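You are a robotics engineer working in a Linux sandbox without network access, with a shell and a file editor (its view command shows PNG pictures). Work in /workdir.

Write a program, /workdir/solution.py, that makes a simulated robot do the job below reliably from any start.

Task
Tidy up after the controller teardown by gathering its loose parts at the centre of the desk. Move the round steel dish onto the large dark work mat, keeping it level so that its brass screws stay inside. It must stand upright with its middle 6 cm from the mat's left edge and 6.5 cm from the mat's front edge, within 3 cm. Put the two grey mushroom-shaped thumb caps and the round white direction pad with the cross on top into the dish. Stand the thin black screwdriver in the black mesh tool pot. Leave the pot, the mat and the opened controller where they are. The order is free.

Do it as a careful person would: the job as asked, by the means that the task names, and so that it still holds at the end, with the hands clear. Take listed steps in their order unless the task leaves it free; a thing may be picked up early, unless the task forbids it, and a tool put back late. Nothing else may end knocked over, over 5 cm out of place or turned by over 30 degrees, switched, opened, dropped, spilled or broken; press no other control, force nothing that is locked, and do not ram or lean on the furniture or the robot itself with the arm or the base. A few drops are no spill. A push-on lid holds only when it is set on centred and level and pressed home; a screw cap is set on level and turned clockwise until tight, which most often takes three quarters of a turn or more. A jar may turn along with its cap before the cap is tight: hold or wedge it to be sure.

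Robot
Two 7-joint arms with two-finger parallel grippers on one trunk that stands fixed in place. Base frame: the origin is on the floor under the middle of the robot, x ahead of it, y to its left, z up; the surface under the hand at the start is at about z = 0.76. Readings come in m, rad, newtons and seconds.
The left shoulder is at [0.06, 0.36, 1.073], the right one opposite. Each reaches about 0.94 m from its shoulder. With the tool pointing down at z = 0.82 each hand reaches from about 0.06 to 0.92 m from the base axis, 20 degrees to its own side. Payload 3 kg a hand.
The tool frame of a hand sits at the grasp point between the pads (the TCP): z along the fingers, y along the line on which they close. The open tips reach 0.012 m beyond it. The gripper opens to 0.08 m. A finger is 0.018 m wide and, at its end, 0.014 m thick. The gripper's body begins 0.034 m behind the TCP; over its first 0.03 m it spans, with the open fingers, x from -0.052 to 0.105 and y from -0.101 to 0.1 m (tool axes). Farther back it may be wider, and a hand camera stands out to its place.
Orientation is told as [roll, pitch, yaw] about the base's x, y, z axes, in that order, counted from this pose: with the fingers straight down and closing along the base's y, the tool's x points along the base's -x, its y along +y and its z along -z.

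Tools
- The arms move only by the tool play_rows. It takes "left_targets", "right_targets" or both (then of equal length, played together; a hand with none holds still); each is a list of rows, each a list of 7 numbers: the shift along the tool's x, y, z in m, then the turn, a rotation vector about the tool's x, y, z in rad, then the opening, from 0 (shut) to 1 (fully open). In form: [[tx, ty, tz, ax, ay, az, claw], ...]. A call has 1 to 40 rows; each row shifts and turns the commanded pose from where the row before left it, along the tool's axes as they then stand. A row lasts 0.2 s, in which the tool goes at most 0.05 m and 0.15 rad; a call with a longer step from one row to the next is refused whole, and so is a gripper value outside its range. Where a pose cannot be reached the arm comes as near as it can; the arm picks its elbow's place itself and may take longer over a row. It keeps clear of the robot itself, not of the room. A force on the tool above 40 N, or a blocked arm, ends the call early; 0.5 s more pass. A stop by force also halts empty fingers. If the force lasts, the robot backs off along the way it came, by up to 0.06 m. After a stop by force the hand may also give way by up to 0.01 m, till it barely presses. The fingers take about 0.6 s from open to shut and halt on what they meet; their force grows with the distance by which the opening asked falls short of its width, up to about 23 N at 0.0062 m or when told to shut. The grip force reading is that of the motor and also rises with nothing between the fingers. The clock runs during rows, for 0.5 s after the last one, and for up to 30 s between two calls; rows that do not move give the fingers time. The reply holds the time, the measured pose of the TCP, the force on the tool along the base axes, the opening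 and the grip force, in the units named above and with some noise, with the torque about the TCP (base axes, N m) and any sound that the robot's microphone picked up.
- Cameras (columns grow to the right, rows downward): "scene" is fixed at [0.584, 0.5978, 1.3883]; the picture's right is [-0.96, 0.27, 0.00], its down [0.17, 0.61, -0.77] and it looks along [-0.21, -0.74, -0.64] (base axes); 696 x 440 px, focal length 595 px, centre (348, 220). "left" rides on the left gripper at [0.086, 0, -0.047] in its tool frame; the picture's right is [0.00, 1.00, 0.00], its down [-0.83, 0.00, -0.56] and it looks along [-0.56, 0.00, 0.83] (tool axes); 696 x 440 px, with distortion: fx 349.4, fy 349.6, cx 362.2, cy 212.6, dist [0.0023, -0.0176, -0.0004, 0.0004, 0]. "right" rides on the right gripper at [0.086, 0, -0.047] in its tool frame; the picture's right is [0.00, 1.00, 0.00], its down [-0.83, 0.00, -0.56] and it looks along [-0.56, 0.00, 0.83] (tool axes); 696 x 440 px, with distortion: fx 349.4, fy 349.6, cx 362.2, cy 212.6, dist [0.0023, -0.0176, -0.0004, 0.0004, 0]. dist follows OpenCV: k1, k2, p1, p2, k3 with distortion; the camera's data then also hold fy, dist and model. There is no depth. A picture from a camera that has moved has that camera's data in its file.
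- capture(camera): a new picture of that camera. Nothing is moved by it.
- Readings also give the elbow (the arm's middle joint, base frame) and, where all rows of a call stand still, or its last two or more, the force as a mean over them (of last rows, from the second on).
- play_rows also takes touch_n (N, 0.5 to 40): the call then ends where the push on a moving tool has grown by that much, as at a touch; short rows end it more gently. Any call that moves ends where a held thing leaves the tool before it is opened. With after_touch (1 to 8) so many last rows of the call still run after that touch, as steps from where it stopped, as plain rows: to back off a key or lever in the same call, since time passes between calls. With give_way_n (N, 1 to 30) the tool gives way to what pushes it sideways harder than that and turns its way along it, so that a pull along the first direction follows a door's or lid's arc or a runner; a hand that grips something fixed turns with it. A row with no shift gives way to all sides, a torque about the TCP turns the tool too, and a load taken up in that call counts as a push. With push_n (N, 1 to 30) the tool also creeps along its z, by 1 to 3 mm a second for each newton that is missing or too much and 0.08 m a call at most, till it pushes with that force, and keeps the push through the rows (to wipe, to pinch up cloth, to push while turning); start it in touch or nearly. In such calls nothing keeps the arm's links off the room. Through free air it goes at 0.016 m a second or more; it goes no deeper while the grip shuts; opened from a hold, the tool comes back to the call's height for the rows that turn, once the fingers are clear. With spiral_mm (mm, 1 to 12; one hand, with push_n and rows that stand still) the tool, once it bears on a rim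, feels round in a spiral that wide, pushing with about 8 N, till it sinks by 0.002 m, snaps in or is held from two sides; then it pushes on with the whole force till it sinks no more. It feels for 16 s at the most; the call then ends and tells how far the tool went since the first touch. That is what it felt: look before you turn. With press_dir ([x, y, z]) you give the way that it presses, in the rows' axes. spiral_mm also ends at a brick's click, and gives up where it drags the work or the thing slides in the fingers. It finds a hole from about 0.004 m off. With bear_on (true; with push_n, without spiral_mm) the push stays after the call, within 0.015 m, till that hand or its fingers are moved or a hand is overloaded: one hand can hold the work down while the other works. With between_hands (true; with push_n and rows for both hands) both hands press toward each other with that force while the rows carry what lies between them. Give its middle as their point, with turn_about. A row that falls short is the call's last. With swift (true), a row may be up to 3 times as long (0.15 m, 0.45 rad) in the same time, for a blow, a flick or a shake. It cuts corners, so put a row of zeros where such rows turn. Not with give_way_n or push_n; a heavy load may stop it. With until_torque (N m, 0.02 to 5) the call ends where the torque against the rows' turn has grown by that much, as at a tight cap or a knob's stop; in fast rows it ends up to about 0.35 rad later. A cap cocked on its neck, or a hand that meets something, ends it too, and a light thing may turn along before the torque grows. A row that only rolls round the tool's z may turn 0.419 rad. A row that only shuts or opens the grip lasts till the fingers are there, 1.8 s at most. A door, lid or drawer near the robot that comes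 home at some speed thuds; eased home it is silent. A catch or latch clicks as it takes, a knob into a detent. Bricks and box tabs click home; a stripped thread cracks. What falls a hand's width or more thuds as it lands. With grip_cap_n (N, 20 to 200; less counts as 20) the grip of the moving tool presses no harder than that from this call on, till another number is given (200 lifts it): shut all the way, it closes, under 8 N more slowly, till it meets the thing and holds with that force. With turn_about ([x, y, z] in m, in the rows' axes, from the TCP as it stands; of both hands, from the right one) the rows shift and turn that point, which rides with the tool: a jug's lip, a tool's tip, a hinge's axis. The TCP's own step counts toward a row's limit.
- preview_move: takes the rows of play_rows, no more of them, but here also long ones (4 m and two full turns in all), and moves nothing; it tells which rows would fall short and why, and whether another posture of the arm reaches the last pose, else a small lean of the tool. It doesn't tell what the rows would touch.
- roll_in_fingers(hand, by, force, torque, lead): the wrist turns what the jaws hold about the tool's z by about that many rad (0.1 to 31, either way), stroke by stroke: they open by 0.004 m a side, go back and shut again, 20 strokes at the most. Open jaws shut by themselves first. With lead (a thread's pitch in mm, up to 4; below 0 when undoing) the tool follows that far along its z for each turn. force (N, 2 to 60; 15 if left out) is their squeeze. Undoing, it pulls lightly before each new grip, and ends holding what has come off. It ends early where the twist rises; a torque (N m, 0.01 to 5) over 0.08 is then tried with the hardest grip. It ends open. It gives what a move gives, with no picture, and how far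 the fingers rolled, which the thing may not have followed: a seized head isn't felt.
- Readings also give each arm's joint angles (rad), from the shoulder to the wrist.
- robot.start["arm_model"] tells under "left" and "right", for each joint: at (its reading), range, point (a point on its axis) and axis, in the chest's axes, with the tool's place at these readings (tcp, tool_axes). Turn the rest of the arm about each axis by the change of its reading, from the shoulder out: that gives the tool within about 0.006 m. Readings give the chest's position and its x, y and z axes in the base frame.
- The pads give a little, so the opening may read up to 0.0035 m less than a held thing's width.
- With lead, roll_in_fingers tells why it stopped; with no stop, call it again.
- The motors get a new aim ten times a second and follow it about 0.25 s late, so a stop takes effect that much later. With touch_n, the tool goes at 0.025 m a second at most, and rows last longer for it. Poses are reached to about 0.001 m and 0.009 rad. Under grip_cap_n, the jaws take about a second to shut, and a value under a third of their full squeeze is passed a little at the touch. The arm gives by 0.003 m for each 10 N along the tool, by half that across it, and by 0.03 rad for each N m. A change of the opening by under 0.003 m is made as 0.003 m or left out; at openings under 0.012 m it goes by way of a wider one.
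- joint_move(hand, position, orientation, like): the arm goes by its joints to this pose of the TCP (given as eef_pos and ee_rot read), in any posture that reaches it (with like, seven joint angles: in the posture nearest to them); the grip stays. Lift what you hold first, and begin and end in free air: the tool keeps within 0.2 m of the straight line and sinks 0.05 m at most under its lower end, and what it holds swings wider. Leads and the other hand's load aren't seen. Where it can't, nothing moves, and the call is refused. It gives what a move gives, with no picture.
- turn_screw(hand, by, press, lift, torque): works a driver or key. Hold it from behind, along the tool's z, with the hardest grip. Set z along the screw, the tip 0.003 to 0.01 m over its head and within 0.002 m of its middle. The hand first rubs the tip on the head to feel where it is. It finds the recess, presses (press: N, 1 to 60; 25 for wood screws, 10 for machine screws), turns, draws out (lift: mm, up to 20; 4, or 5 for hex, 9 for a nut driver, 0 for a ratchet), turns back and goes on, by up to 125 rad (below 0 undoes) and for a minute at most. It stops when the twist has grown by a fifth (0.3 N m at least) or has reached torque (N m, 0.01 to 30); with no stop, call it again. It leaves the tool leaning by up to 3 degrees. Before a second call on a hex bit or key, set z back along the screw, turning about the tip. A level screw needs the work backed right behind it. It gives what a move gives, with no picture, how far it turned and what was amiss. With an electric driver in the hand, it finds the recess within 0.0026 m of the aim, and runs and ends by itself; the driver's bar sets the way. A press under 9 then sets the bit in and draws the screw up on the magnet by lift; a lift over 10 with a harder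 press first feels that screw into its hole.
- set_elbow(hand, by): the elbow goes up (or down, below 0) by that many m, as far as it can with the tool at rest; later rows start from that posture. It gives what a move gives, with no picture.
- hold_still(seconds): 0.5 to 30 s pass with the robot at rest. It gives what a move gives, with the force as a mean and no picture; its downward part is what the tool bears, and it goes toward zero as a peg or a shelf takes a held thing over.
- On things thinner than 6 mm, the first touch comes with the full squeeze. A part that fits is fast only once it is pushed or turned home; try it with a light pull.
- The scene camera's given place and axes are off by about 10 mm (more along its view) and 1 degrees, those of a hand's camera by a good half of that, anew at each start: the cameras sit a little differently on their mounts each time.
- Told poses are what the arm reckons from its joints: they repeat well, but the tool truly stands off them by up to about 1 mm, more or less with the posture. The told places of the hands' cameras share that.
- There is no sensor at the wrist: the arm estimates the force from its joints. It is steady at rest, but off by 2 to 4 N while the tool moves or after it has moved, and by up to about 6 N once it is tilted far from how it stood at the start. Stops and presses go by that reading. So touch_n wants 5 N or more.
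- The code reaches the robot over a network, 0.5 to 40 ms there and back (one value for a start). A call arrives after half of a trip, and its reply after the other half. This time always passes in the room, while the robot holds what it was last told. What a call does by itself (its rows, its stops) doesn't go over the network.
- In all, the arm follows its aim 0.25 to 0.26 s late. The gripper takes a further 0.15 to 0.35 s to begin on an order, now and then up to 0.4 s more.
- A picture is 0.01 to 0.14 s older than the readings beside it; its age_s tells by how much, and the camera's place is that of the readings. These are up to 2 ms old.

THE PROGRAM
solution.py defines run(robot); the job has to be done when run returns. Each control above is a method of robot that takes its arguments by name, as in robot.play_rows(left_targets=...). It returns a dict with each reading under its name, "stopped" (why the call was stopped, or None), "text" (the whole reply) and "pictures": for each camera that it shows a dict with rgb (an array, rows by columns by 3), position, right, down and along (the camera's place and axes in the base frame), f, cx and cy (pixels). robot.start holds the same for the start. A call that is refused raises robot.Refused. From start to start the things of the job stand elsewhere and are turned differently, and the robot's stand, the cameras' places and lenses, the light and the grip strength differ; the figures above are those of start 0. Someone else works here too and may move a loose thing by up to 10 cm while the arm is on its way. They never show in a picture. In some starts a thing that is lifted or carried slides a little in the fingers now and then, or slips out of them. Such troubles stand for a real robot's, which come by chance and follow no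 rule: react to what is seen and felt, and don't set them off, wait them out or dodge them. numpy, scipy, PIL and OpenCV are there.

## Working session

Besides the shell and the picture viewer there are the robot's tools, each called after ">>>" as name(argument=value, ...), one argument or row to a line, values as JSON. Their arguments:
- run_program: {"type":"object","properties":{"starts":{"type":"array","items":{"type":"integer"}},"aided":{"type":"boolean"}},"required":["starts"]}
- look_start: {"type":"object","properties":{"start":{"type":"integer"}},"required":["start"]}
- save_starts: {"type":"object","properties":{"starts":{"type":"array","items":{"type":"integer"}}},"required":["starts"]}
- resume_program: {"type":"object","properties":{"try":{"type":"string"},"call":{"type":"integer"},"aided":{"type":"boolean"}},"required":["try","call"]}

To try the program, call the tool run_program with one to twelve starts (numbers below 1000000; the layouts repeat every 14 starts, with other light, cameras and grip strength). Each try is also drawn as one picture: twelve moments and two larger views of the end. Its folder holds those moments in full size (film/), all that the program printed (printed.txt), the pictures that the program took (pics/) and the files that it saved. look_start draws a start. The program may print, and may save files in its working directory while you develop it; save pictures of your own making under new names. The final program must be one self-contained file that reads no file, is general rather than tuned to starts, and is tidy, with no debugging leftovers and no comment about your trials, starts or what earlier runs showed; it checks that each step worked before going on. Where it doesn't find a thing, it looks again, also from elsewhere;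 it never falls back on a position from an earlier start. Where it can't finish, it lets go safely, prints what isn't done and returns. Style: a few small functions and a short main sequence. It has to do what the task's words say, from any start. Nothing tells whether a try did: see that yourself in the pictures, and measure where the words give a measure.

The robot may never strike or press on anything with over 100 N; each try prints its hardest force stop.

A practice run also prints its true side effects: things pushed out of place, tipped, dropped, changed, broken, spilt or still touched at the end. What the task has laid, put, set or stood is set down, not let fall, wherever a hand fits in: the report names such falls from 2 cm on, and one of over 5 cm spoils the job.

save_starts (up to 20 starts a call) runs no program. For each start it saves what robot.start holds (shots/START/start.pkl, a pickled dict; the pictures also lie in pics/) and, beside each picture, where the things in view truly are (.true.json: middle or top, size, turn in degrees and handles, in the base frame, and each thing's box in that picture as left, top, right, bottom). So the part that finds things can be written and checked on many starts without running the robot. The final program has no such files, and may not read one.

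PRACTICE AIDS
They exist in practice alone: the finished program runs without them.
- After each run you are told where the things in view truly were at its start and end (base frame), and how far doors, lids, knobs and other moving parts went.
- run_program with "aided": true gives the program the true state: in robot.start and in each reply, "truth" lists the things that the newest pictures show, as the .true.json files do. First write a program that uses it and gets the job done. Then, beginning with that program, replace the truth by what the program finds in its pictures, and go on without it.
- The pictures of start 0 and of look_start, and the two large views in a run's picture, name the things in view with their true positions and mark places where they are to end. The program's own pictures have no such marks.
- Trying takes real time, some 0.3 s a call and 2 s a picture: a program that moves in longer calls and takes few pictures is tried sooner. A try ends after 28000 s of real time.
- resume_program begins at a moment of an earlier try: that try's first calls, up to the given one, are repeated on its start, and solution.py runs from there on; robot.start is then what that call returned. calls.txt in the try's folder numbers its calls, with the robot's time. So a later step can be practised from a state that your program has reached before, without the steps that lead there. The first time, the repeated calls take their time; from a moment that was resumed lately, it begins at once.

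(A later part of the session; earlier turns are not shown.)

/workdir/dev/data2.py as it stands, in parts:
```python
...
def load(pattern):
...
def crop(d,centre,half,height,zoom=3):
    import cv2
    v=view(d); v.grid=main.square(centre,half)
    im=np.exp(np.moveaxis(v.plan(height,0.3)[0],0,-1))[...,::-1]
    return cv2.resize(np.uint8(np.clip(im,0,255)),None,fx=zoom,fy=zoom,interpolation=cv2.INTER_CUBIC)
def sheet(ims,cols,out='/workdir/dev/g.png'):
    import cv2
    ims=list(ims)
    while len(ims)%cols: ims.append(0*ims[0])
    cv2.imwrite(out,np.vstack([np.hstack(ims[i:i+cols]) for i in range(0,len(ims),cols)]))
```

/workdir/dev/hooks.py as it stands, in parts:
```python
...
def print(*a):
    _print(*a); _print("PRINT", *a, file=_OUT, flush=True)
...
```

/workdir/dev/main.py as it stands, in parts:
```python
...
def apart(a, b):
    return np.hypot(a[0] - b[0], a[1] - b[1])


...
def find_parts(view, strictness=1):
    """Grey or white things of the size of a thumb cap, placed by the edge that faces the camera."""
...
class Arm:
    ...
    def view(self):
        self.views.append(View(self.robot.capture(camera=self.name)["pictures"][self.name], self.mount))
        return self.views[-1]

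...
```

```bash
cd /workdir/runs && echo ---21; grep -n -B14 -A8 "fingers missed" 009_start21/out.txt | cut -c1-190; echo ---25; grep -n -B12 -A8 "fingers missed" 009_start25/out.txt | cut -c1-190; echo ---26; grep -n -B8 -A14 -E "passed its limit|as much as" 009_start26/out.txt | cut -c1-260 | tail -50
```

```text
---21
97-47 81.1 l gather_part/look_into_dish/seek/look_at/travel [0.507 0.287 0.961] [ 0. 10.  0.] w 0.032 F [-2. -2.  1.] q567 [0.1 1.  0.1]  
98-48 capture 18 gather_part/look_into_dish/seek/look_at
99-      find_dish [array([0.495, 0.286])] score [0.68 0.19 0.15 0.14] err [-1.8  0.5]
100-      parts_in_dish [array([0.501, 0.262])] score [0.48 0.3  0.19 0.17] err 
101-PRINT in dish 0 1
102-49 84.1 l gather_part/pick_part/seek/look_at/travel [0.393 0.024 0.956] [ 0. 16.  0.] w 0.032 F [-0. -1.  0.] q567 [0.1 1.  0.7]  
103-50 capture 19 gather_part/pick_part/seek/look_at
104-      find_parts [array([ 0.431, -0.041]), array([0.358, 0.032])] score [] err [array([0. , 0.5]), array([-2.4,  0. ])]
105-52 87.4 l gather_part/pick_part/close_in/approach/travel [0.357 0.033 0.84 ] [ -0.   0. -33.] w 0.042 F [-1. -1.  2.] q567 [-0.5  0.5  0.6]  
106-53 capture 20 gather_part/pick_part/close_in
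107-      find_parts [array([0.361, 0.031])] score [] err [array([ 1. , -0.9])]
108-54 90.7 l gather_part/pick_part [0.358 0.032 0.773] [ -0.   0. -33.] w 0.042 F [-0. -1.  3.] q567 [-0.9  0.4  0.9]  
109-        T pad [0.357, 0.112, 0.764] yaw -30.0 tilt 0 in tool [0.045 0.067 0.009]
110-55 93.4 l gather_part/pick_part/take/grip [0.358 0.032 0.773] [ -0.   0. -32.] w 0.0 F [-1. -0.  2.] q567 [-0.9  0.4  0.9]  
111:PRINT putting a part in the dish: the fingers missed it
112-56 94.5 l recover/release/grip [0.358 0.032 0.773] [ -0.   0. -32.] w 0.012 F [-1. -1.  2.] q567 [-0.9  0.4  0.9]  
113-57 96.3 l recover/release [0.358 0.032 0.843] [ -0.   0. -32.] w 0.012 F [ 0. -0.  0.] q567 [-0.5  0.5  0.6]  
114-58 97.5 l recover [0.359 0.032 0.94 ] [ -0.  -0. -32.] w 0.012 F [ 0. -2.  1.] q567 [0.3 0.7 0. ]  
115-59 100.4 l recover/park/travel [0.38 0.4  1.09] [ 0. -0. -0.] w 0.012 F [-2. -1.  2.] q567 [ 0.2  1.2 -0.3]  
116-60 103.4 l gather_part/pick_part/seek/look_at/travel [0.388 0.032 0.957] [-0. 16. -0.] w 0.012 F [-2.  1.  1.] q567 [0.2 1.  0.6]  
117-61 capture 21 gather_part/pick_part/seek/look_at
118-      find_parts [array([ 0.431, -0.041]), array([0.354, 0.111])] score [] err [array([0.5, 0.5]), array([-2.6, -0.9])]
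119-62 104.8 l gather_part/pick_part/seek/look_at/travel [0.386 0.111 0.958] [ 0. 17.  0.] w 0.012 F [-1. -1. -0.] q567 [0.4 1.1 0.3]  
---25
73-      find_dish [array([0.526, 0.332])] score [0.69 0.13 0.13 0.12] err [-0.2  0.6]
74-      parts_in_dish [array([0.532, 0.313])] score [0.48 0.28 0.23 0.07] err 
75-PRINT in dish 0 1
76-39 70.4 l gather_part/pick_part/seek/look_at/travel [ 0.474 -0.1    0.957] [ 0. 14.  0.] w 0.0325 F [ 0.  0. -1.] q567 [-0.3  1.2  1. ]  
77-40 capture 14 gather_part/pick_part/seek/look_at
78-      find_parts [array([ 0.446, -0.173]), array([ 0.45 , -0.097])] score [] err [array([-0.9, -0.4]), array([-1.7, -0.4])]
79-42 73.8 l gather_part/pick_part/close_in/approach/travel [ 0.45  -0.098  0.841] [  0.   0. -35.] w 0.0423 F [-1.  0. -1.] q567 [-0.7  0.8  0.7]  
80-43 capture 15 gather_part/pick_part/close_in
81-      find_parts [array([ 0.453, -0.098])] score [] err [array([ 1.1, -0.9])]
82-44 76.9 l gather_part/pick_part [ 0.451 -0.097  0.773] [  0.   0. -35.] w 0.0423 F [-1. -2.  0.] q567 [-0.8  0.7  0.8]  
83-        T pad [0.521, -0.149, 0.764] yaw 129.0 tilt 0 in tool [-0.087 -0.003  0.009]
84-45 79.7 l gather_part/pick_part/take/grip [ 0.451 -0.097  0.773] [  0.   0. -35.] w 0.0 F [ 0. -1.  1.] q567 [-0.8  0.7  0.8]  
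85:PRINT putting a part in the dish: the fingers missed it
86-46 80.8 l recover/release/grip [ 0.451 -0.097  0.773] [  0.   0. -35.] w 0.012 F [ 0. -1.  1.] q567 [-0.8  0.7  0.8]  
87-47 82.5 l recover/release [ 0.451 -0.097  0.844] [ -0.  -0. -35.] w 0.012 F [-1. -1. -1.] q567 [-0.7  0.8  0.7]  
88-48 83.6 l recover [ 0.451 -0.097  0.941] [ -0.  -0. -35.] w 0.012 F [ 0. -1. -1.] q567 [-0.5  0.9  0.6]  
89-49 87.3 l recover/park/travel [0.378 0.399 1.089] [-0. -0.  0.] w 0.012 F [-0. -1. -1.] q567 [ 0.2  1.2 -0.3]  
90-50 91.2 l gather_part/pick_part/seek/look_at/travel [ 0.473 -0.097  0.956] [ 0. 14. -0.] w 0.012 F [-1. -0. -0.] q567 [-0.3  1.2  1. ]  
91-51 capture 16 gather_part/pick_part/seek/look_at
92-      find_parts [array([ 0.446, -0.174]), array([ 0.52 , -0.151])] score [] err [array([-0.8, -0.8]), array([-0.8, -1.8])]
93-52 92.6 l gather_part/pick_part/seek/look_at/travel [ 0.471 -0.174  0.957] [ 0. 14.  0.] w 0.012 F [ 0. -1. -0.] q567 [-0.4  1.3  1.1]  
---26
98-PRINT in dish 1 2
99-54 91.7 l gather_part/pick_part/seek/look_at/travel [ 0.617 -0.039  0.956] [ 0. -1.  0.] w 0.032 F [-2. -1.  2.] q567 [-0.5  1.   0.9]  
100-55 capture 18 gather_part/pick_part/seek/look_at
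101-      find_parts [array([ 0.646, -0.037])] score [] err [array([ 0.2, -0.4])]
102-57 94.1 l gather_part/pick_part/close_in/approach/travel [ 0.646 -0.038  0.841] [  0.  -0. -19.] w 0.0417 F [-0. -0.  1.] q567 [-0.6  0.9  0.6]  
103-58 capture 19 gather_part/pick_part/close_in
104-      find_parts [array([ 0.647, -0.038])] score [] err [array([ 1.1, -1.4])]
105-59 97.2 l gather_part/pick_part [ 0.646 -0.038  0.774] [  0.  -0. -19.] w 0.0417 F [-1. -0.  1.] q567 [-0.7  0.9  0.6]  
106:60 99.0 l gather_part/pick_part/take/grip [ 0.647 -0.038  0.774] [  0.  -0. -19.] w 0.0238 F [-1.  1.  0.] q567 [-0.7  0.9  0.6] stopped in row 1 (left hand): the force on the tool passed its limit at 40 N (the readings are from after the stop); the comman
107-61 102.6 l gather_part/drop_off_part/close_in/approach [0.601 0.314 0.824] [ 0. -0. 35.] w 0.0234 F [-1. -1.  0.] q567 [-0.4  0.5  1. ]  {'stops so far': '1, the hardest at 40 N'}
108-        T pad [0.6, 0.313, 0.815] yaw 105.0 tilt 0 in tool [0.001 0.    0.009]
109-62 capture 20 gather_part/drop_off_part/close_in
110-      find_dish [array([0.581, 0.298])] score [0.64 0.09 0.08 0.08] err [-0.8  0.1]
111-63 103.3 l gather_part/drop_off_part [0.598 0.31  0.82 ] [-0. -0. 35.] w 0.0234 F [-0. -1.  1.] q567 [-0.4  0.5  1. ]  {'stops so far': '1, the hardest at 40 N'}
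112-        T pad [0.597, 0.31, 0.811] yaw 105.0 tilt 0 in tool [0.001 0.    0.009]
113-64 105.2 l gather_part/drop_off_part [0.597 0.31  0.789] [ 0. -0. 35.] w 0.0234 F [-0. -0.  2.] q567 [-0.5  0.5  1.1]  {'stops so far': '1, the hardest at 40 N'}
114-        T pad [0.597, 0.309, 0.78] yaw 105.0 tilt 0 in tool [ 0.001 -0.001  0.009]
115-65 106.5 l gather_part/drop_off_part/release/grip [0.597 0.31  0.789] [ 0. -0. 35.] w 0.0355 F [-1. -0.  2.] q567 [-0.5  0.5  1.1]  {'stops so far': '1, the hardest at 40 N'}
116-66 108.3 l gather_part/drop_off_part/release [0.598 0.31  0.859] [ 0. -0. 35.] w 0.0355 F [-0.  0. -2.] q567 [-0.4  0.6  1. ]  {'stops so far': '1, the hardest at 40 N'}
117-67 111.0 l gather_part/look_into_dish/seek/look_at/travel [0.569 0.3   0.96 ] [-0.  4. -1.] w 0.0355 F [-0.  1. -0.] q567 [-0.1  0.9  0.2]  {'stops so far': '1, the hardest at 40 N'}
118-68 capture 21 gather_part/look_into_dish/seek/look_at
119-      find_dish [array([0.581, 0.299])] score [0.67 0.2  0.15 0.13] err [-1.2  0.3]
120-      parts_in_dish [array([0.594, 0.309]), array([0.59, 0.28]), array([0.564, 0.298])] score [0.49 0.46 0.46 0.09] err 
--
135-79 134.8 r stand_driver/close_in/approach/travel [ 0.462 -0.367  0.929] [ -0.  30. -79.] w 0.0113 F [-1. -3.  1.] q567 [0.6 1.  0.8]  {'stops so far': '1, the hardest at 40 N'}
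136-        T driver [0.453, -0.322, 0.916] yaw -176.0 tilt 86 in tool [0.033 0.    0.035]
137-80 capture 25 stand_driver/close_in
138-      find_pot [array([ 0.453, -0.312])] score [0.6  0.22 0.2  0.15] err [0.8 0.6]
139-81 138.2 r stand_driver [ 0.449 -0.304  0.996] [  0. -60. -78.] w 0.0113 F [ 1. -0. -4.] q567 [-0.5  1.   2.1]  {'stops so far': '1, the hardest at 40 N'}
140-        T driver [0.452, -0.318, 0.949] yaw 129.0 tilt 4 in tool [0.033 0.    0.035]
141-82 140.4 r stand_driver [ 0.456 -0.336  0.894] [  0. -49. -78.] w 0.0113 F [ 2.  1. -4.] q567 [-0.   0.6  1.8]  {'stops so far': '1, the hardest at 40 N'}
142-        T driver [0.457, -0.34, 0.846] yaw 129.0 tilt 7 in tool [0.033 0.001 0.034]
143:83 142.6 r stand_driver [ 0.456 -0.337  0.878] [  0. -49. -78.] w 0.0113 F [ 0. -1. -2.] q567 [0.1 0.5 1.8] stopped in row 8 (right hand): the force on the tool changed by as much as was asked; the commanded pose now lies on the row's line, as far along as
144-        T driver [0.457, -0.341, 0.83] yaw 129.0 tilt 7 in tool [0.033 0.    0.034]
145-        T pot [0.452, -0.316, 0.809] yaw 152.0 tilt 0 in tool [0.066 0.    0.029]
146-84 143.7 r stand_driver/release/grip [ 0.456 -0.337  0.878] [  0. -49. -78.] w 0.023 F [ 0. -1. -2.] q567 [0.1 0.5 1.8]  {'stops so far': '1, the hardest at 40 N'}
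147-85 145.4 r stand_driver/release [ 0.447 -0.297  0.929] [  0. -49. -78.] w 0.023 F [ 2.  0. -2.] q567 [0.1 0.7 1.7]  {'stops so far': '1, the hardest at 40 N'}
148-86 150.3 r stand_driver/seek/look_at/travel [ 0.474 -0.313  0.959] [ 0. 14.  0.] w 0.023 F [-1. -2.  0.] q567 [0.1 1.  0. ]  {'stops so far': '1, the hardest at 40 N'}
149-87 capture 26 stand_driver/seek/look_at
150-      find_pot [array([ 0.451, -0.316])] score [0.66 0.15 0.14 0.13] err [-0.9 -0.4]
151-PRINT changed 0.0005729999999999999
152-88 152.5 r park/travel [ 0.38  -0.401  1.089] [ 0. -0.  0.] w 0.023 F [ 1. -1. -0.] q567 [ 0.2  1.2 -0.3]  {'stops so far': '1, the hardest at 40 N'}
153-89 155.2 l move_dish/seek/look_at/travel [0.568 0.299 0.959] [0. 4. 0.] w 0.0355 F [-2.  0.  0.] q567 [-0.1  0.9  0.2]  {'stops so far': '1, the hardest at 40 N'}
154-90 capture 27 move_dish/seek/look_at
155-      find_dish [array([0.581, 0.3  ])] score [0.68 0.19 0.15 0.13] err [-0.8  0.9]
156-92 158.5 l move_dish/close_in/approach/travel [0.556 0.367 0.824] [-29.   0.  20.] w 0.0156 F [-2. -1.  2.] q567 [ 0.8  0.4 -0.5]  {'stops so far': '1, the hardest at 40 N'}
157-93 capture 28 move_dish/close_in
```

```bash
cd /workdir/runs && echo ---22; grep -v preview 009_start22/out.txt | grep -n -B10 -A12 "no way"  | cut -c1-190; grep -c "" 009_start22/out.txt;  echo ---27; grep -E "capture|preview| T " 009_start27/out.txt | cut -c1-150 | tail -60
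```

```text
---22
94-        T cap0 [0.685, 0.146, 0.784] yaw 104.0 tilt 0 in tool [0.001 0.001 0.006]
95-51 84.3 l gather_part/drop_off_part/release [0.686 0.145 0.859] [-0.  0.  5.] w 0.032 F [ 1.  0. -2.] q567 [-0.4  0.8  0.6]  
96-52 86.5 l gather_part/look_into_dish/seek/look_at/travel [0.662 0.147 0.954] [ 0. -6.  0.] w 0.032 F [ 3. -2. -2.] q567 [-0.3  0.8  0.6]  
97-53 capture 17 gather_part/look_into_dish/seek/look_at
98-      find_dish [array([0.707, 0.147])] score [0.65 0.29 0.26 0.21] err [ 0.6 -0.7]
99-      parts_in_dish [array([0.711, 0.127]), array([0.687, 0.144])] score [0.46 0.44 0.22 0.19] err 
100-PRINT in dish 1 2
101-54 89.5 l gather_part/pick_part/seek/look_at/travel [ 0.662 -0.192  0.955] [ 0. -6.  0.] w 0.032 F [-1. -0. -1.] q567 [-0.5  1.4  0.8]  {'left hand out of reach, approached as far as the
102-55 capture 18 gather_part/pick_part/seek/look_at
103-      find_parts [array([ 0.724, -0.229])] score [] err [array([329.5, -69.6])]
104:PRINT putting a part in the dish: the left hand has no way to get at it
105-74 90.8 l recover [ 0.662 -0.192  0.956] [ 0. -6.  0.] w 0.032 F [-1. -0. -1.] q567 [-0.5  1.4  0.8]  
106-75 96.6 l recover/park/travel [0.38  0.399 1.089] [-1. -0.  0.] w 0.032 F [ 1. -1. -1.] q567 [-0.1  1.2 -0.1]  
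107-76 102.5 l gather_part/pick_part/seek/look_at/travel [ 0.627 -0.225  0.949] [ 0. -5.  0.] w 0.032 F [-2.  0. -1.] q567 [-0.5  1.4  0.9]  {'left hand out of reach, approached as far as th
108-77 capture 19 gather_part/pick_part/seek/look_at
109-      find_parts [array([ 0.732, -0.233]), array([ 0.696, -0.437])] score [] err [array([337.2, -74.1]), array([ 301.2, -278. ])]
110:PRINT putting a part in the dish: the left hand has no way to get at it
111-96 103.7 l recover [ 0.626 -0.226  0.949] [ 0. -5.  0.] w 0.032 F [-1.  0. -1.] q567 [-0.5  1.4  0.9]  
112-97 109.6 l recover/park/travel [0.379 0.4   1.089] [-0. -0.  0.] w 0.032 F [2. 0. 0.] q567 [-0.1  1.2 -0.1]  
113-98 115.4 l gather_part/pick_part/seek/look_at/travel [ 0.619 -0.233  0.953] [ 0. -6. -0.] w 0.032 F [1. 2. 0.] q567 [-0.5  1.4  0.9]  {'left hand out of reach, approached as far as the a
114-99 capture 20 gather_part/pick_part/seek/look_at
115-      find_parts [array([ 0.696, -0.436])] score [] err [array([ 301.1, -276.9])]
116-100 118.3 l gather_part/pick_part/seek/look_at/travel [ 0.428 -0.159  0.958] [ 0. 16. -0.] w 0.032 F [ 1. -1. -1.] q567 [-0.1  1.2  1. ]  
117-101 capture 21 gather_part/pick_part/seek/look_at
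118-      find_parts [array([ 0.395, -0.16 ])] score [] err [array([-0.4, -0.9])]
119-103 121.8 l gather_part/pick_part/close_in/approach/travel [ 0.393 -0.16   0.84 ] [ -0.   0. -42.] w 0.0421 F [ 0. -0.  1.] q567 [-0.5  0.7  0.6]  
120-104 capture 22 gather_part/pick_part/close_in
121-      find_parts [array([ 0.397, -0.161])] score [] err [array([ 2. , -2.3])]
122-105 125.0 l gather_part/pick_part [ 0.396 -0.16   0.774] [ -0.   0. -42.] w 0.0421 F [ 3.  1. -1.] q567 [-0.6  0.6  0.6]  
235
---27
13 capture 4 survey
15 capture 5 survey
17 capture 6 survey
19 capture 7 seek/look_at
21 capture 8 seek/look_at
23 capture 9 seek/look_at
25 capture 10 gather_part/pick_part/seek/look_at
27 capture 11 gather_part/pick_part/seek/look_at
30 capture 12 gather_part/pick_part/close_in
        T cap0 [0.681, 0.19, 0.823] yaw 63.0 tilt 1 in tool [ 0.001 -0.     0.003]
34 capture 13 gather_part/drop_off_part/close_in
        T cap0 [0.68, 0.196, 0.817] yaw 63.0 tilt 1 in tool [0.001 0.    0.003]
        T cap0 [0.679, 0.195, 0.787] yaw 63.0 tilt 1 in tool [ 0.001 -0.     0.003]
        T cap0 [0.679, 0.195, 0.784] yaw 62.0 tilt 0 in tool [ 0.001 -0.001  0.006]
40 capture 14 gather_part/look_into_dish/seek/look_at
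42 capture 15 gather_part/pick_part/seek/look_at
44 capture 16 gather_part/pick_part/seek/look_at
47 capture 17 gather_part/pick_part/close_in
        T pad [0.696, 0.216, 0.816] yaw -84.0 tilt 0 in tool [0.   0.   0.01]
51 capture 18 gather_part/drop_off_part/close_in
        T pad [0.652, 0.212, 0.811] yaw -84.0 tilt 1 in tool [0.001 0.001 0.009]
        T pad [0.652, 0.211, 0.78] yaw -83.0 tilt 0 in tool [ 0.001 -0.     0.01 ]
        T pad [0.651, 0.213, 0.779] yaw -86.0 tilt 3 in tool [0.002 0.001 0.011]
57 capture 19 gather_part/look_into_dish/seek/look_at
59 capture 20 gather_part/pick_part/seek/look_at
61 capture 21 gather_part/pick_part/seek/look_at
64 capture 22 gather_part/pick_part/close_in
        T cap1 [0.692, 0.228, 0.822] yaw 84.0 tilt 1 in tool [0.001 0.    0.003]
68 capture 23 gather_part/drop_off_part/close_in
        T cap1 [0.688, 0.226, 0.817] yaw 84.0 tilt 1 in tool [0.001 0.    0.003]
        T cap1 [0.689, 0.225, 0.787] yaw 84.0 tilt 1 in tool [ 0.001 -0.     0.003]
        T cap1 [0.691, 0.225, 0.784] yaw 75.0 tilt 1 in tool [-0.002 -0.001  0.005]
74 capture 24 gather_part/look_into_dish/seek/look_at
77 capture 25 stand_driver/seek/look_at
79 capture 26 stand_driver/pick_driver/seek/look_at
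81 capture 27 stand_driver/pick_driver/close_in
        T driver [0.55, -0.123, 0.92] yaw -149.0 tilt 90 in tool [ 0.037 -0.     0.033]
86 capture 28 stand_driver/close_in
        T driver [0.546, -0.117, 0.947] yaw 146.0 tilt 0 in tool [0.037 0.    0.032]
        T driver [0.559, -0.138, 0.845] yaw 147.0 tilt 10 in tool [ 0.037 -0.     0.032]
        T driver [0.559, -0.138, 0.829] yaw 147.0 tilt 11 in tool [ 0.037 -0.     0.032]
93 capture 29 stand_driver/seek/look_at
96 capture 30 move_dish/seek/look_at
99 capture 31 move_dish/close_in
        T pad [0.651, 0.218, 0.779] yaw -83.0 tilt 2 in tool [ 0.02  -0.03   0.025]
        T cap0 [0.678, 0.201, 0.784] yaw 61.0 tilt 0 in tool [ 0.001 -0.055  0.033]
        T cap1 [0.692, 0.229, 0.784] yaw 81.0 tilt 0 in tool [-0.022 -0.036  0.022]
        T dish [0.671, 0.217, 0.783] yaw -83.0 tilt 1 in tool [ 0.    -0.033  0.037]
        T pad [0.648, 0.219, 0.79] yaw -84.0 tilt 2 in tool [ 0.021 -0.029  0.026]
        T cap0 [0.676, 0.201, 0.796] yaw 61.0 tilt 1 in tool [ 0.001 -0.055  0.035]
        T cap1 [0.69, 0.229, 0.795] yaw 80.0 tilt 1 in tool [-0.022 -0.036  0.024]
        T dish [0.745, -0.011, 0.786] yaw -83.0 tilt 1 in tool [ 0.001 -0.034  0.037]
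        T pad [0.723, -0.009, 0.792] yaw -84.0 tilt 2 in tool [ 0.021 -0.029  0.027]
        T cap0 [0.75, -0.026, 0.798] yaw 61.0 tilt 1 in tool [ 0.001 -0.053  0.035]
        T cap1 [0.765, 0.002, 0.798] yaw 80.0 tilt 1 in tool [-0.022 -0.036  0.024]
        T dish [0.744, -0.012, 0.775] yaw -83.0 tilt 1 in tool [ 0.001 -0.035  0.037]
        T pad [0.722, -0.009, 0.782] yaw -84.0 tilt 2 in tool [ 0.021 -0.029  0.025]
        T cap0 [0.749, -0.027, 0.787] yaw 61.0 tilt 1 in tool [ 0.001 -0.054  0.034]
        T cap1 [0.764, 0.001, 0.788] yaw 81.0 tilt 1 in tool [-0.022 -0.036  0.023]
108 capture 32 move_dish/look_into_dish/seek/look_at
```

```bash
cd /workdir/dev && cat > t_fp.py <<'EOF'
from data2 import *
from main import *
ims=[]; n=0
for pat in sys.argv[1:]:
  for d in load(pat):
    if not ('survey' in d['tag'] or 'pick_part' in d['tag'] or d['tag']=='seek/look_at'): continue
    T=d['truth']; v=view(d)
    for p in find_parts(v):
        e=min(apart(p,T[k]['centre']) for k in('pad','cap0','cap1') if k in T)
        if e>0.012 and apart(p,T['dish']['centre'])>0.055 and p[0]<T['mat']['top'][0]+0.08:
            im=crop(d,p,0.03,0.002,2); cv2.putText(im,f"{d['run'][-2:]} {d['i']} {p[0]-T['mat']['top'][0]:.2f} {p[1]-T['mat']['top'][1]:.2f}",(1,10),0,0.36,(0,255,255),1); ims.append(im)
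sheet(ims,10); print(len(ims))
EOF
python3 t_fp.py '009_*' '008_*'; cd ..; python3 - <<'EOF'
import pickle,cv2,numpy as np
ims=[]
for s in (0,1):
    L=pickle.load(open(f'runs/006_start{s}/log.pkl','rb'))
    ims.append(np.hstack([L[k]['pic']['rgb'][::2,::2,::-1] for k in (9,10,11,12)]))
cv2.imwrite('dev/m1.png',np.vstack(ims))
EOF
```

```text
18
```

View /workdir/dev/g.png

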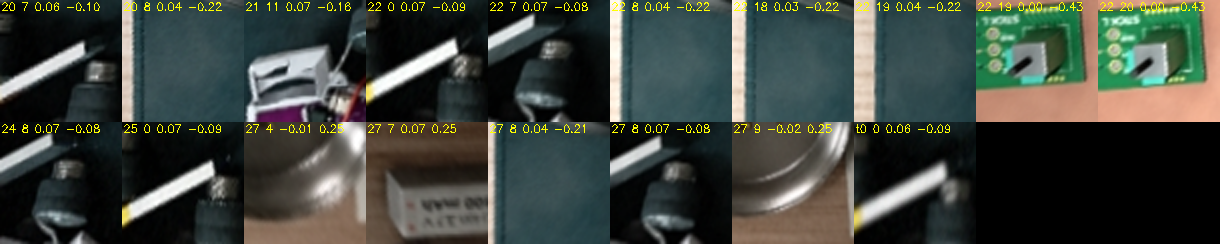

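View /workdir/dev/m1.png

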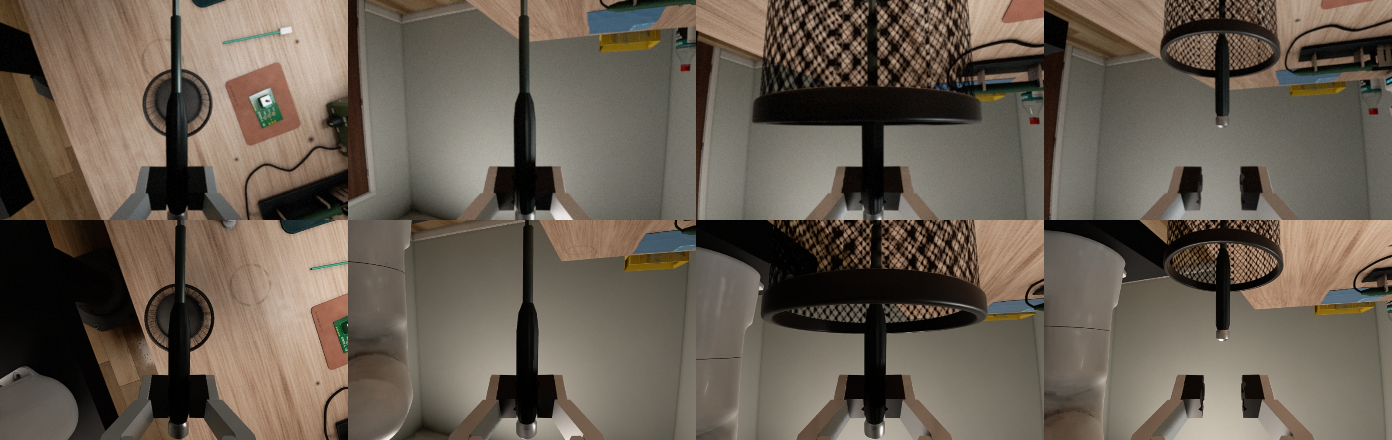

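```bash
cd /workdir && cat > dev/summ2.py <<'EOF'
import sys,glob,re,numpy as np
for pat in sys.argv[1:]:
  for f in sorted(glob.glob(f'/workdir/runs/{pat}/out.txt')):
    ev=[]; last={}; ctx=''; held={}; w=None; pos={}
    for line in open(f):
        m=re.match(r'(\d+) ([\d.]+) ([lr]) (\S+) .* w ([\d.]+) F',line)
        if m:
            n,ctx,w=m[1],m[4],float(m[5])
            if 'stopped' in line and 'as much as' not in line: ev.append(f"#{n} {ctx[-30:]} STOP "+line[line.index('stopped'):][:130].strip())
            if 'as much as' in line and 'stand_driver' not in ctx: ev.append(f"#{n} {ctx[-30:]} touch")
            if 'out of reach' in line: ev.append(f"#{n} {ctx[-30:]} short")
            if 'release' in ctx: held={}
        m=re.match(r'\s+T (\w+) (\[.*?\]) yaw (\S+) tilt (\S+) in tool (.*)',line)
        if m and m[5]!='None':
            k,c,t=m[1],np.array(eval(m[2])),np.array(m[5].strip('[] ').split(),float)
            if np.linalg.norm(t)<0.06 and ('drop_off' in ctx or 'stand_driver' in ctx or (k=='dish' and 'move_dish' in ctx)) and 'release' not in ctx and 'seek' not in ctx:
                if k in held and np.linalg.norm(t-held[k])>0.0025: ev.append(f"#{n} slide {k} {((t-held[k])*1000).round()}")
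                held[k]=t
            elif k in pos and np.linalg.norm(c-pos[k])>0.02 and 'move_dish' not in ctx or (k not in pos and np.linalg.norm(t)>0.06 and 'move_dish' not in ctx and k!='pot'): ev.append(f"#{n} {ctx[-30:]} moved {k} {c} tilt {m[4]}")
            pos[k]=c
        if line.startswith('PRINT') and not re.match('PRINT (in dish|changed)',line): ev.append(line[6:80].strip())
        if 'Traceback' in line or 'REFUSED' in line: ev.append(line[:150])
    print(f.split('/')[-2],' | '.join(ev))
EOF
python3 dev/summ2.py '009_*'; grep -h "take/grip" runs/009_*/out.txt | awk '{print $4}' | sort | uniq -c; grep -h "move_dish/take" runs/009_*/out.txt | sed 's/.* w //' | cut -c1-20 | tr '\n' ' '; grep -h parts_in_dish runs/009_*/out.txt | sed 's/.*score//; s/err//' | tr '\n' ' '; grep -h -A1 "stand_driver/close_in/approach/travel" runs/009_*/out.txt | grep " T " | sed 's/.*tilt//' | tr '\n' ' '
```

```text
009_start20 
009_start21 #54 gather_part/pick_part moved pad [0.357 0.112 0.764] tilt 0 | putting a part in the dish: the fingers missed it
009_start22 #54 /pick_part/seek/look_at/travel short | putting a part in the dish: the left hand has no way to get at it | #76 /pick_part/seek/look_at/travel short | putting a part in the dish: the left hand has no way to get at it | #98 /pick_part/seek/look_at/travel short
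009_start23 
009_start24 
009_start25 #44 gather_part/pick_part moved pad [ 0.521 -0.149  0.764] tilt 0 | putting a part in the dish: the fingers missed it | #113 slide dish [-1. -2. -2.]
009_start26 #60 ather_part/pick_part/take/grip STOP stopped in row 1 (left hand): the force on the tool passed its limit at 40 N (the readings are from after the stop); the commanded
009_start27 
     26 gather_part/pick_part/take/grip
      8 move_dish/take/grip
      8 stand_driver/pick_driver/take/grip
0.0034 F [ 2. -3.  5 0.0034 F [-0. -3.  3 0.0028 F [ 1. -3.  3 0.0032 F [ 1. -4.  3 0.0026 F [-1. -2.  2 0.0034 F [-3. -4.  4 0.0035 F [-2. -2.  6 0.0022 F [-0. -2.  4  [0.46 0.25 0.2  0.12]    [0.46 0.46 0.21 0.09]    [0.48 0.46 0.46]    [0.47 0.45 0.42]    [0.48 0.3  0.19 0.17]    [0.49 0.47 0.2  0.2 ]    [0.49 0.47 0.46 0.08]    [0.47 0.43 0.42 0.13]    [0.46 0.21 0.17 0.11]    [0.46 0.44 0.22 0.19]    [0.46 0.44 0.4  0.12]    [0.46 0.43 0.42 0.14]    [0.46 0.27 0.23 0.16]    [0.47 0.47 0.21 0.17]    [0.48 0.47 0.47 0.11]    [0.46 0.44 0.44 0.1 ]    [0.46 0.25 0.23 0.13]    [0.48 0.46 0.21 0.12]    [0.48 0.46 0.43 0.15]    [0.48 0.47 0.43 0.15]    [0.48 0.28 0.23 0.07]    [0.49 0.48 0.23 0.18]    [0.48 0.48 0.47 0.1 ]    [0.48 0.45 0.43 0.12]    [0.46 0.27 0.21 0.12]    [0.46 0.46 0.2  0.09]    [0.49 0.46 0.46 0.09]    [0.48 0.45 0.43]    [0.44 0.25 0.19 0.18]    [0.48 0.44 0.25 0.18]    [0.47 0.44 0.41 0.21]    [0.48 0.44 0.39 0.14]    90 in tool [0.036 0.    0.032]  89 in tool [ 0.034 -0.     0.032]  90 in tool [ 0.034 -0.     0.03 ]  89 in tool [ 0.034 -0.     0.031]  89 in tool [ 0.033 -0.001  0.03 ]  93 in tool [0.039 0.    0.033]  86 in tool [0.033 0.    0.035]  90 in tool [ 0.037 -0.     0.033] 
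```

```bash
cd /workdir && sed -n 57,62p runs/009_start26/calls.txt | cut -c1-200; cat > solution.py <<'EOF'
import numpy as np
def run(robot):
    print(robot.start['left_eef_pos'], robot.start['left_grip_width'])
    for w in (0.032, 0.028, 0.025, 0.022, 0.0):
        r = robot.play_rows(left_targets=[[0, 0, 0, 0, 0, 0, w / 0.08]] * 2, grip_cap_n=20)
        print(w, r['left_eef_pos'], r['left_grip_width'], r['left_force'], r['left_gripper_force'], r['stopped'], [(t['centre'], t['tilt'], t.get('size')) for t in r['truth'] if 'direction' in t['name']])
EOF
```

```text
57 94.1 s play_rows
58 94.1 s capture
59 97.2 s play_rows
60 99.0 s play_rows
61 102.6 s play_rows
62 102.6 s capture
```

>>> resume_program(
  try="009_start26",
  call=59,
  aided=true,
)

```text
start 26: the program ran to its end; ended at 104 s after 5 calls; force stops 0; side effects: dpad is still touched; picture: runs/010_start26/film.png
truly, at the start (base frame, m): screw dish middle [0.582, 0.298, 0.772], turned 87.0 degrees; black work mat top [0.743, 0.09, 0.763], turned -90.0 degrees; black precision screwdriver middle [0.747, -0.087, 0.769], turned 161.0 degrees; tool pot middle [0.452, -0.313, 0.809], turned 151.0 degrees; white direction pad middle [0.646, -0.037, 0.764], turned 51.0 degrees; used thumb cap middle [0.643, 0.089, 0.77], turned 32.0 degrees; used thumb cap middle [0.449, 0.073, 0.77], turned 156.0 degrees
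truly, at the end (base frame, m): screw dish middle [0.582, 0.298, 0.772], turned 87.0 degrees; black work mat top [0.743, 0.09, 0.763], turned -90.0 degrees; black precision screwdriver middle [0.747, -0.087, 0.769], turned 161.0 degrees; tool pot middle [0.452, -0.313, 0.809], turned 151.0 degrees; white direction pad middle [0.646, -0.037, 0.764], turned 51.0 degrees; used thumb cap middle [0.589, 0.28, 0.784], turned -29.0 degrees; used thumb cap middle [0.564, 0.298, 0.784], turned -177.0 degrees; grey-faced rumble motor middle [0.789, -0.032, 0.772], turned -86.0 degrees; pouch battery middle [0.797, -0.005, 0.773], turned -62.0 degrees; work mat middle [0.803, -0.003, 0.761], turned -90.0 degrees; red battery lead middle [0.814, -0.038, 0.794]; silver-faced rumble motor middle [0.811, 0.019, 0.772], turned -94.0 degrees; inner thumbstick middle [0.841, -0.002, 0.771], turned to 0.0 degrees (shut 0.0, open 22.0); opened game controller middle [0.841, -0.021, 0.792], turned -107.0 degrees; right trigger middle [0.863, -0.077, 0.8], turned to -0.0 degrees (shut 0.0, open 18.0); right bumper button middle [0.868, -0.072, 0.783], slid to -0.0 (shut 0.0, open 0.001)
truly, parts that move: soldering temperature dial turns from 0 (shut) to 250 (open) degrees: 130 at the start, 130 to 130 on the way, 130 at the end; soldering station switch slides from 0 (shut) to 10 (open) mm: 0 at the start, 0 to 0 on the way, 0 at the end; inner thumbstick turns from 0 (shut) to 22 (open) degrees: 0 at the start, 0 to 0 on the way, 0 at the end; right trigger turns from 0 (shut) to 18 (open) degrees: -0 at the start, -0 to -0 on the way, -0 at the end; left trigger turns from 0 (shut) to 18 (open) degrees: -0 at the start, -0 to -0 on the way, -0 at the end; parts scale tare button slides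 from 0 (shut) to 2 (open) mm: -0 at the start, -0 to -0 on the way, -0 at the end; right bumper button slides from 0 (shut) to 1 (open) mm: -0 at the start, -0 to -0 on the way, -0 at the end
[0.6463, -0.0383, 0.7736] 0.0417
0.032 [0.6469, -0.0377, 0.7733] 0.0308 [-1.3, 0.0, 0.4] 0.0 None [([0.646, -0.037, 0.764], 0, [0.025, 0.025, 0.008])]
0.028 [0.6469, -0.0377, 0.7733] 0.0281 [-1.4, 0.0, 0.4] 0.0 None [([0.646, -0.037, 0.764], 0, [0.025, 0.025, 0.008])]
0.025 [0.6469, -0.0377, 0.7733] 0.0254 [-1.4, 0.0, 0.5] 2.4 None [([0.646, -0.037, 0.764], 0, [0.025, 0.025, 0.008])]
0.022 [0.6468, -0.0376, 0.7736] 0.0234 [-1.1, -0.2, 0.2] 17.0 None [([0.646, -0.037, 0.764], 0, [0.025, 0.025, 0.008])]
0.0 [0.6469, -0.0377, 0.7736] 0.0234 [-1.2, -0.2, -0.1] 17.3 None [([0.646, -0.037, 0.764], 0, [0.025, 0.025, 0.008])]
```

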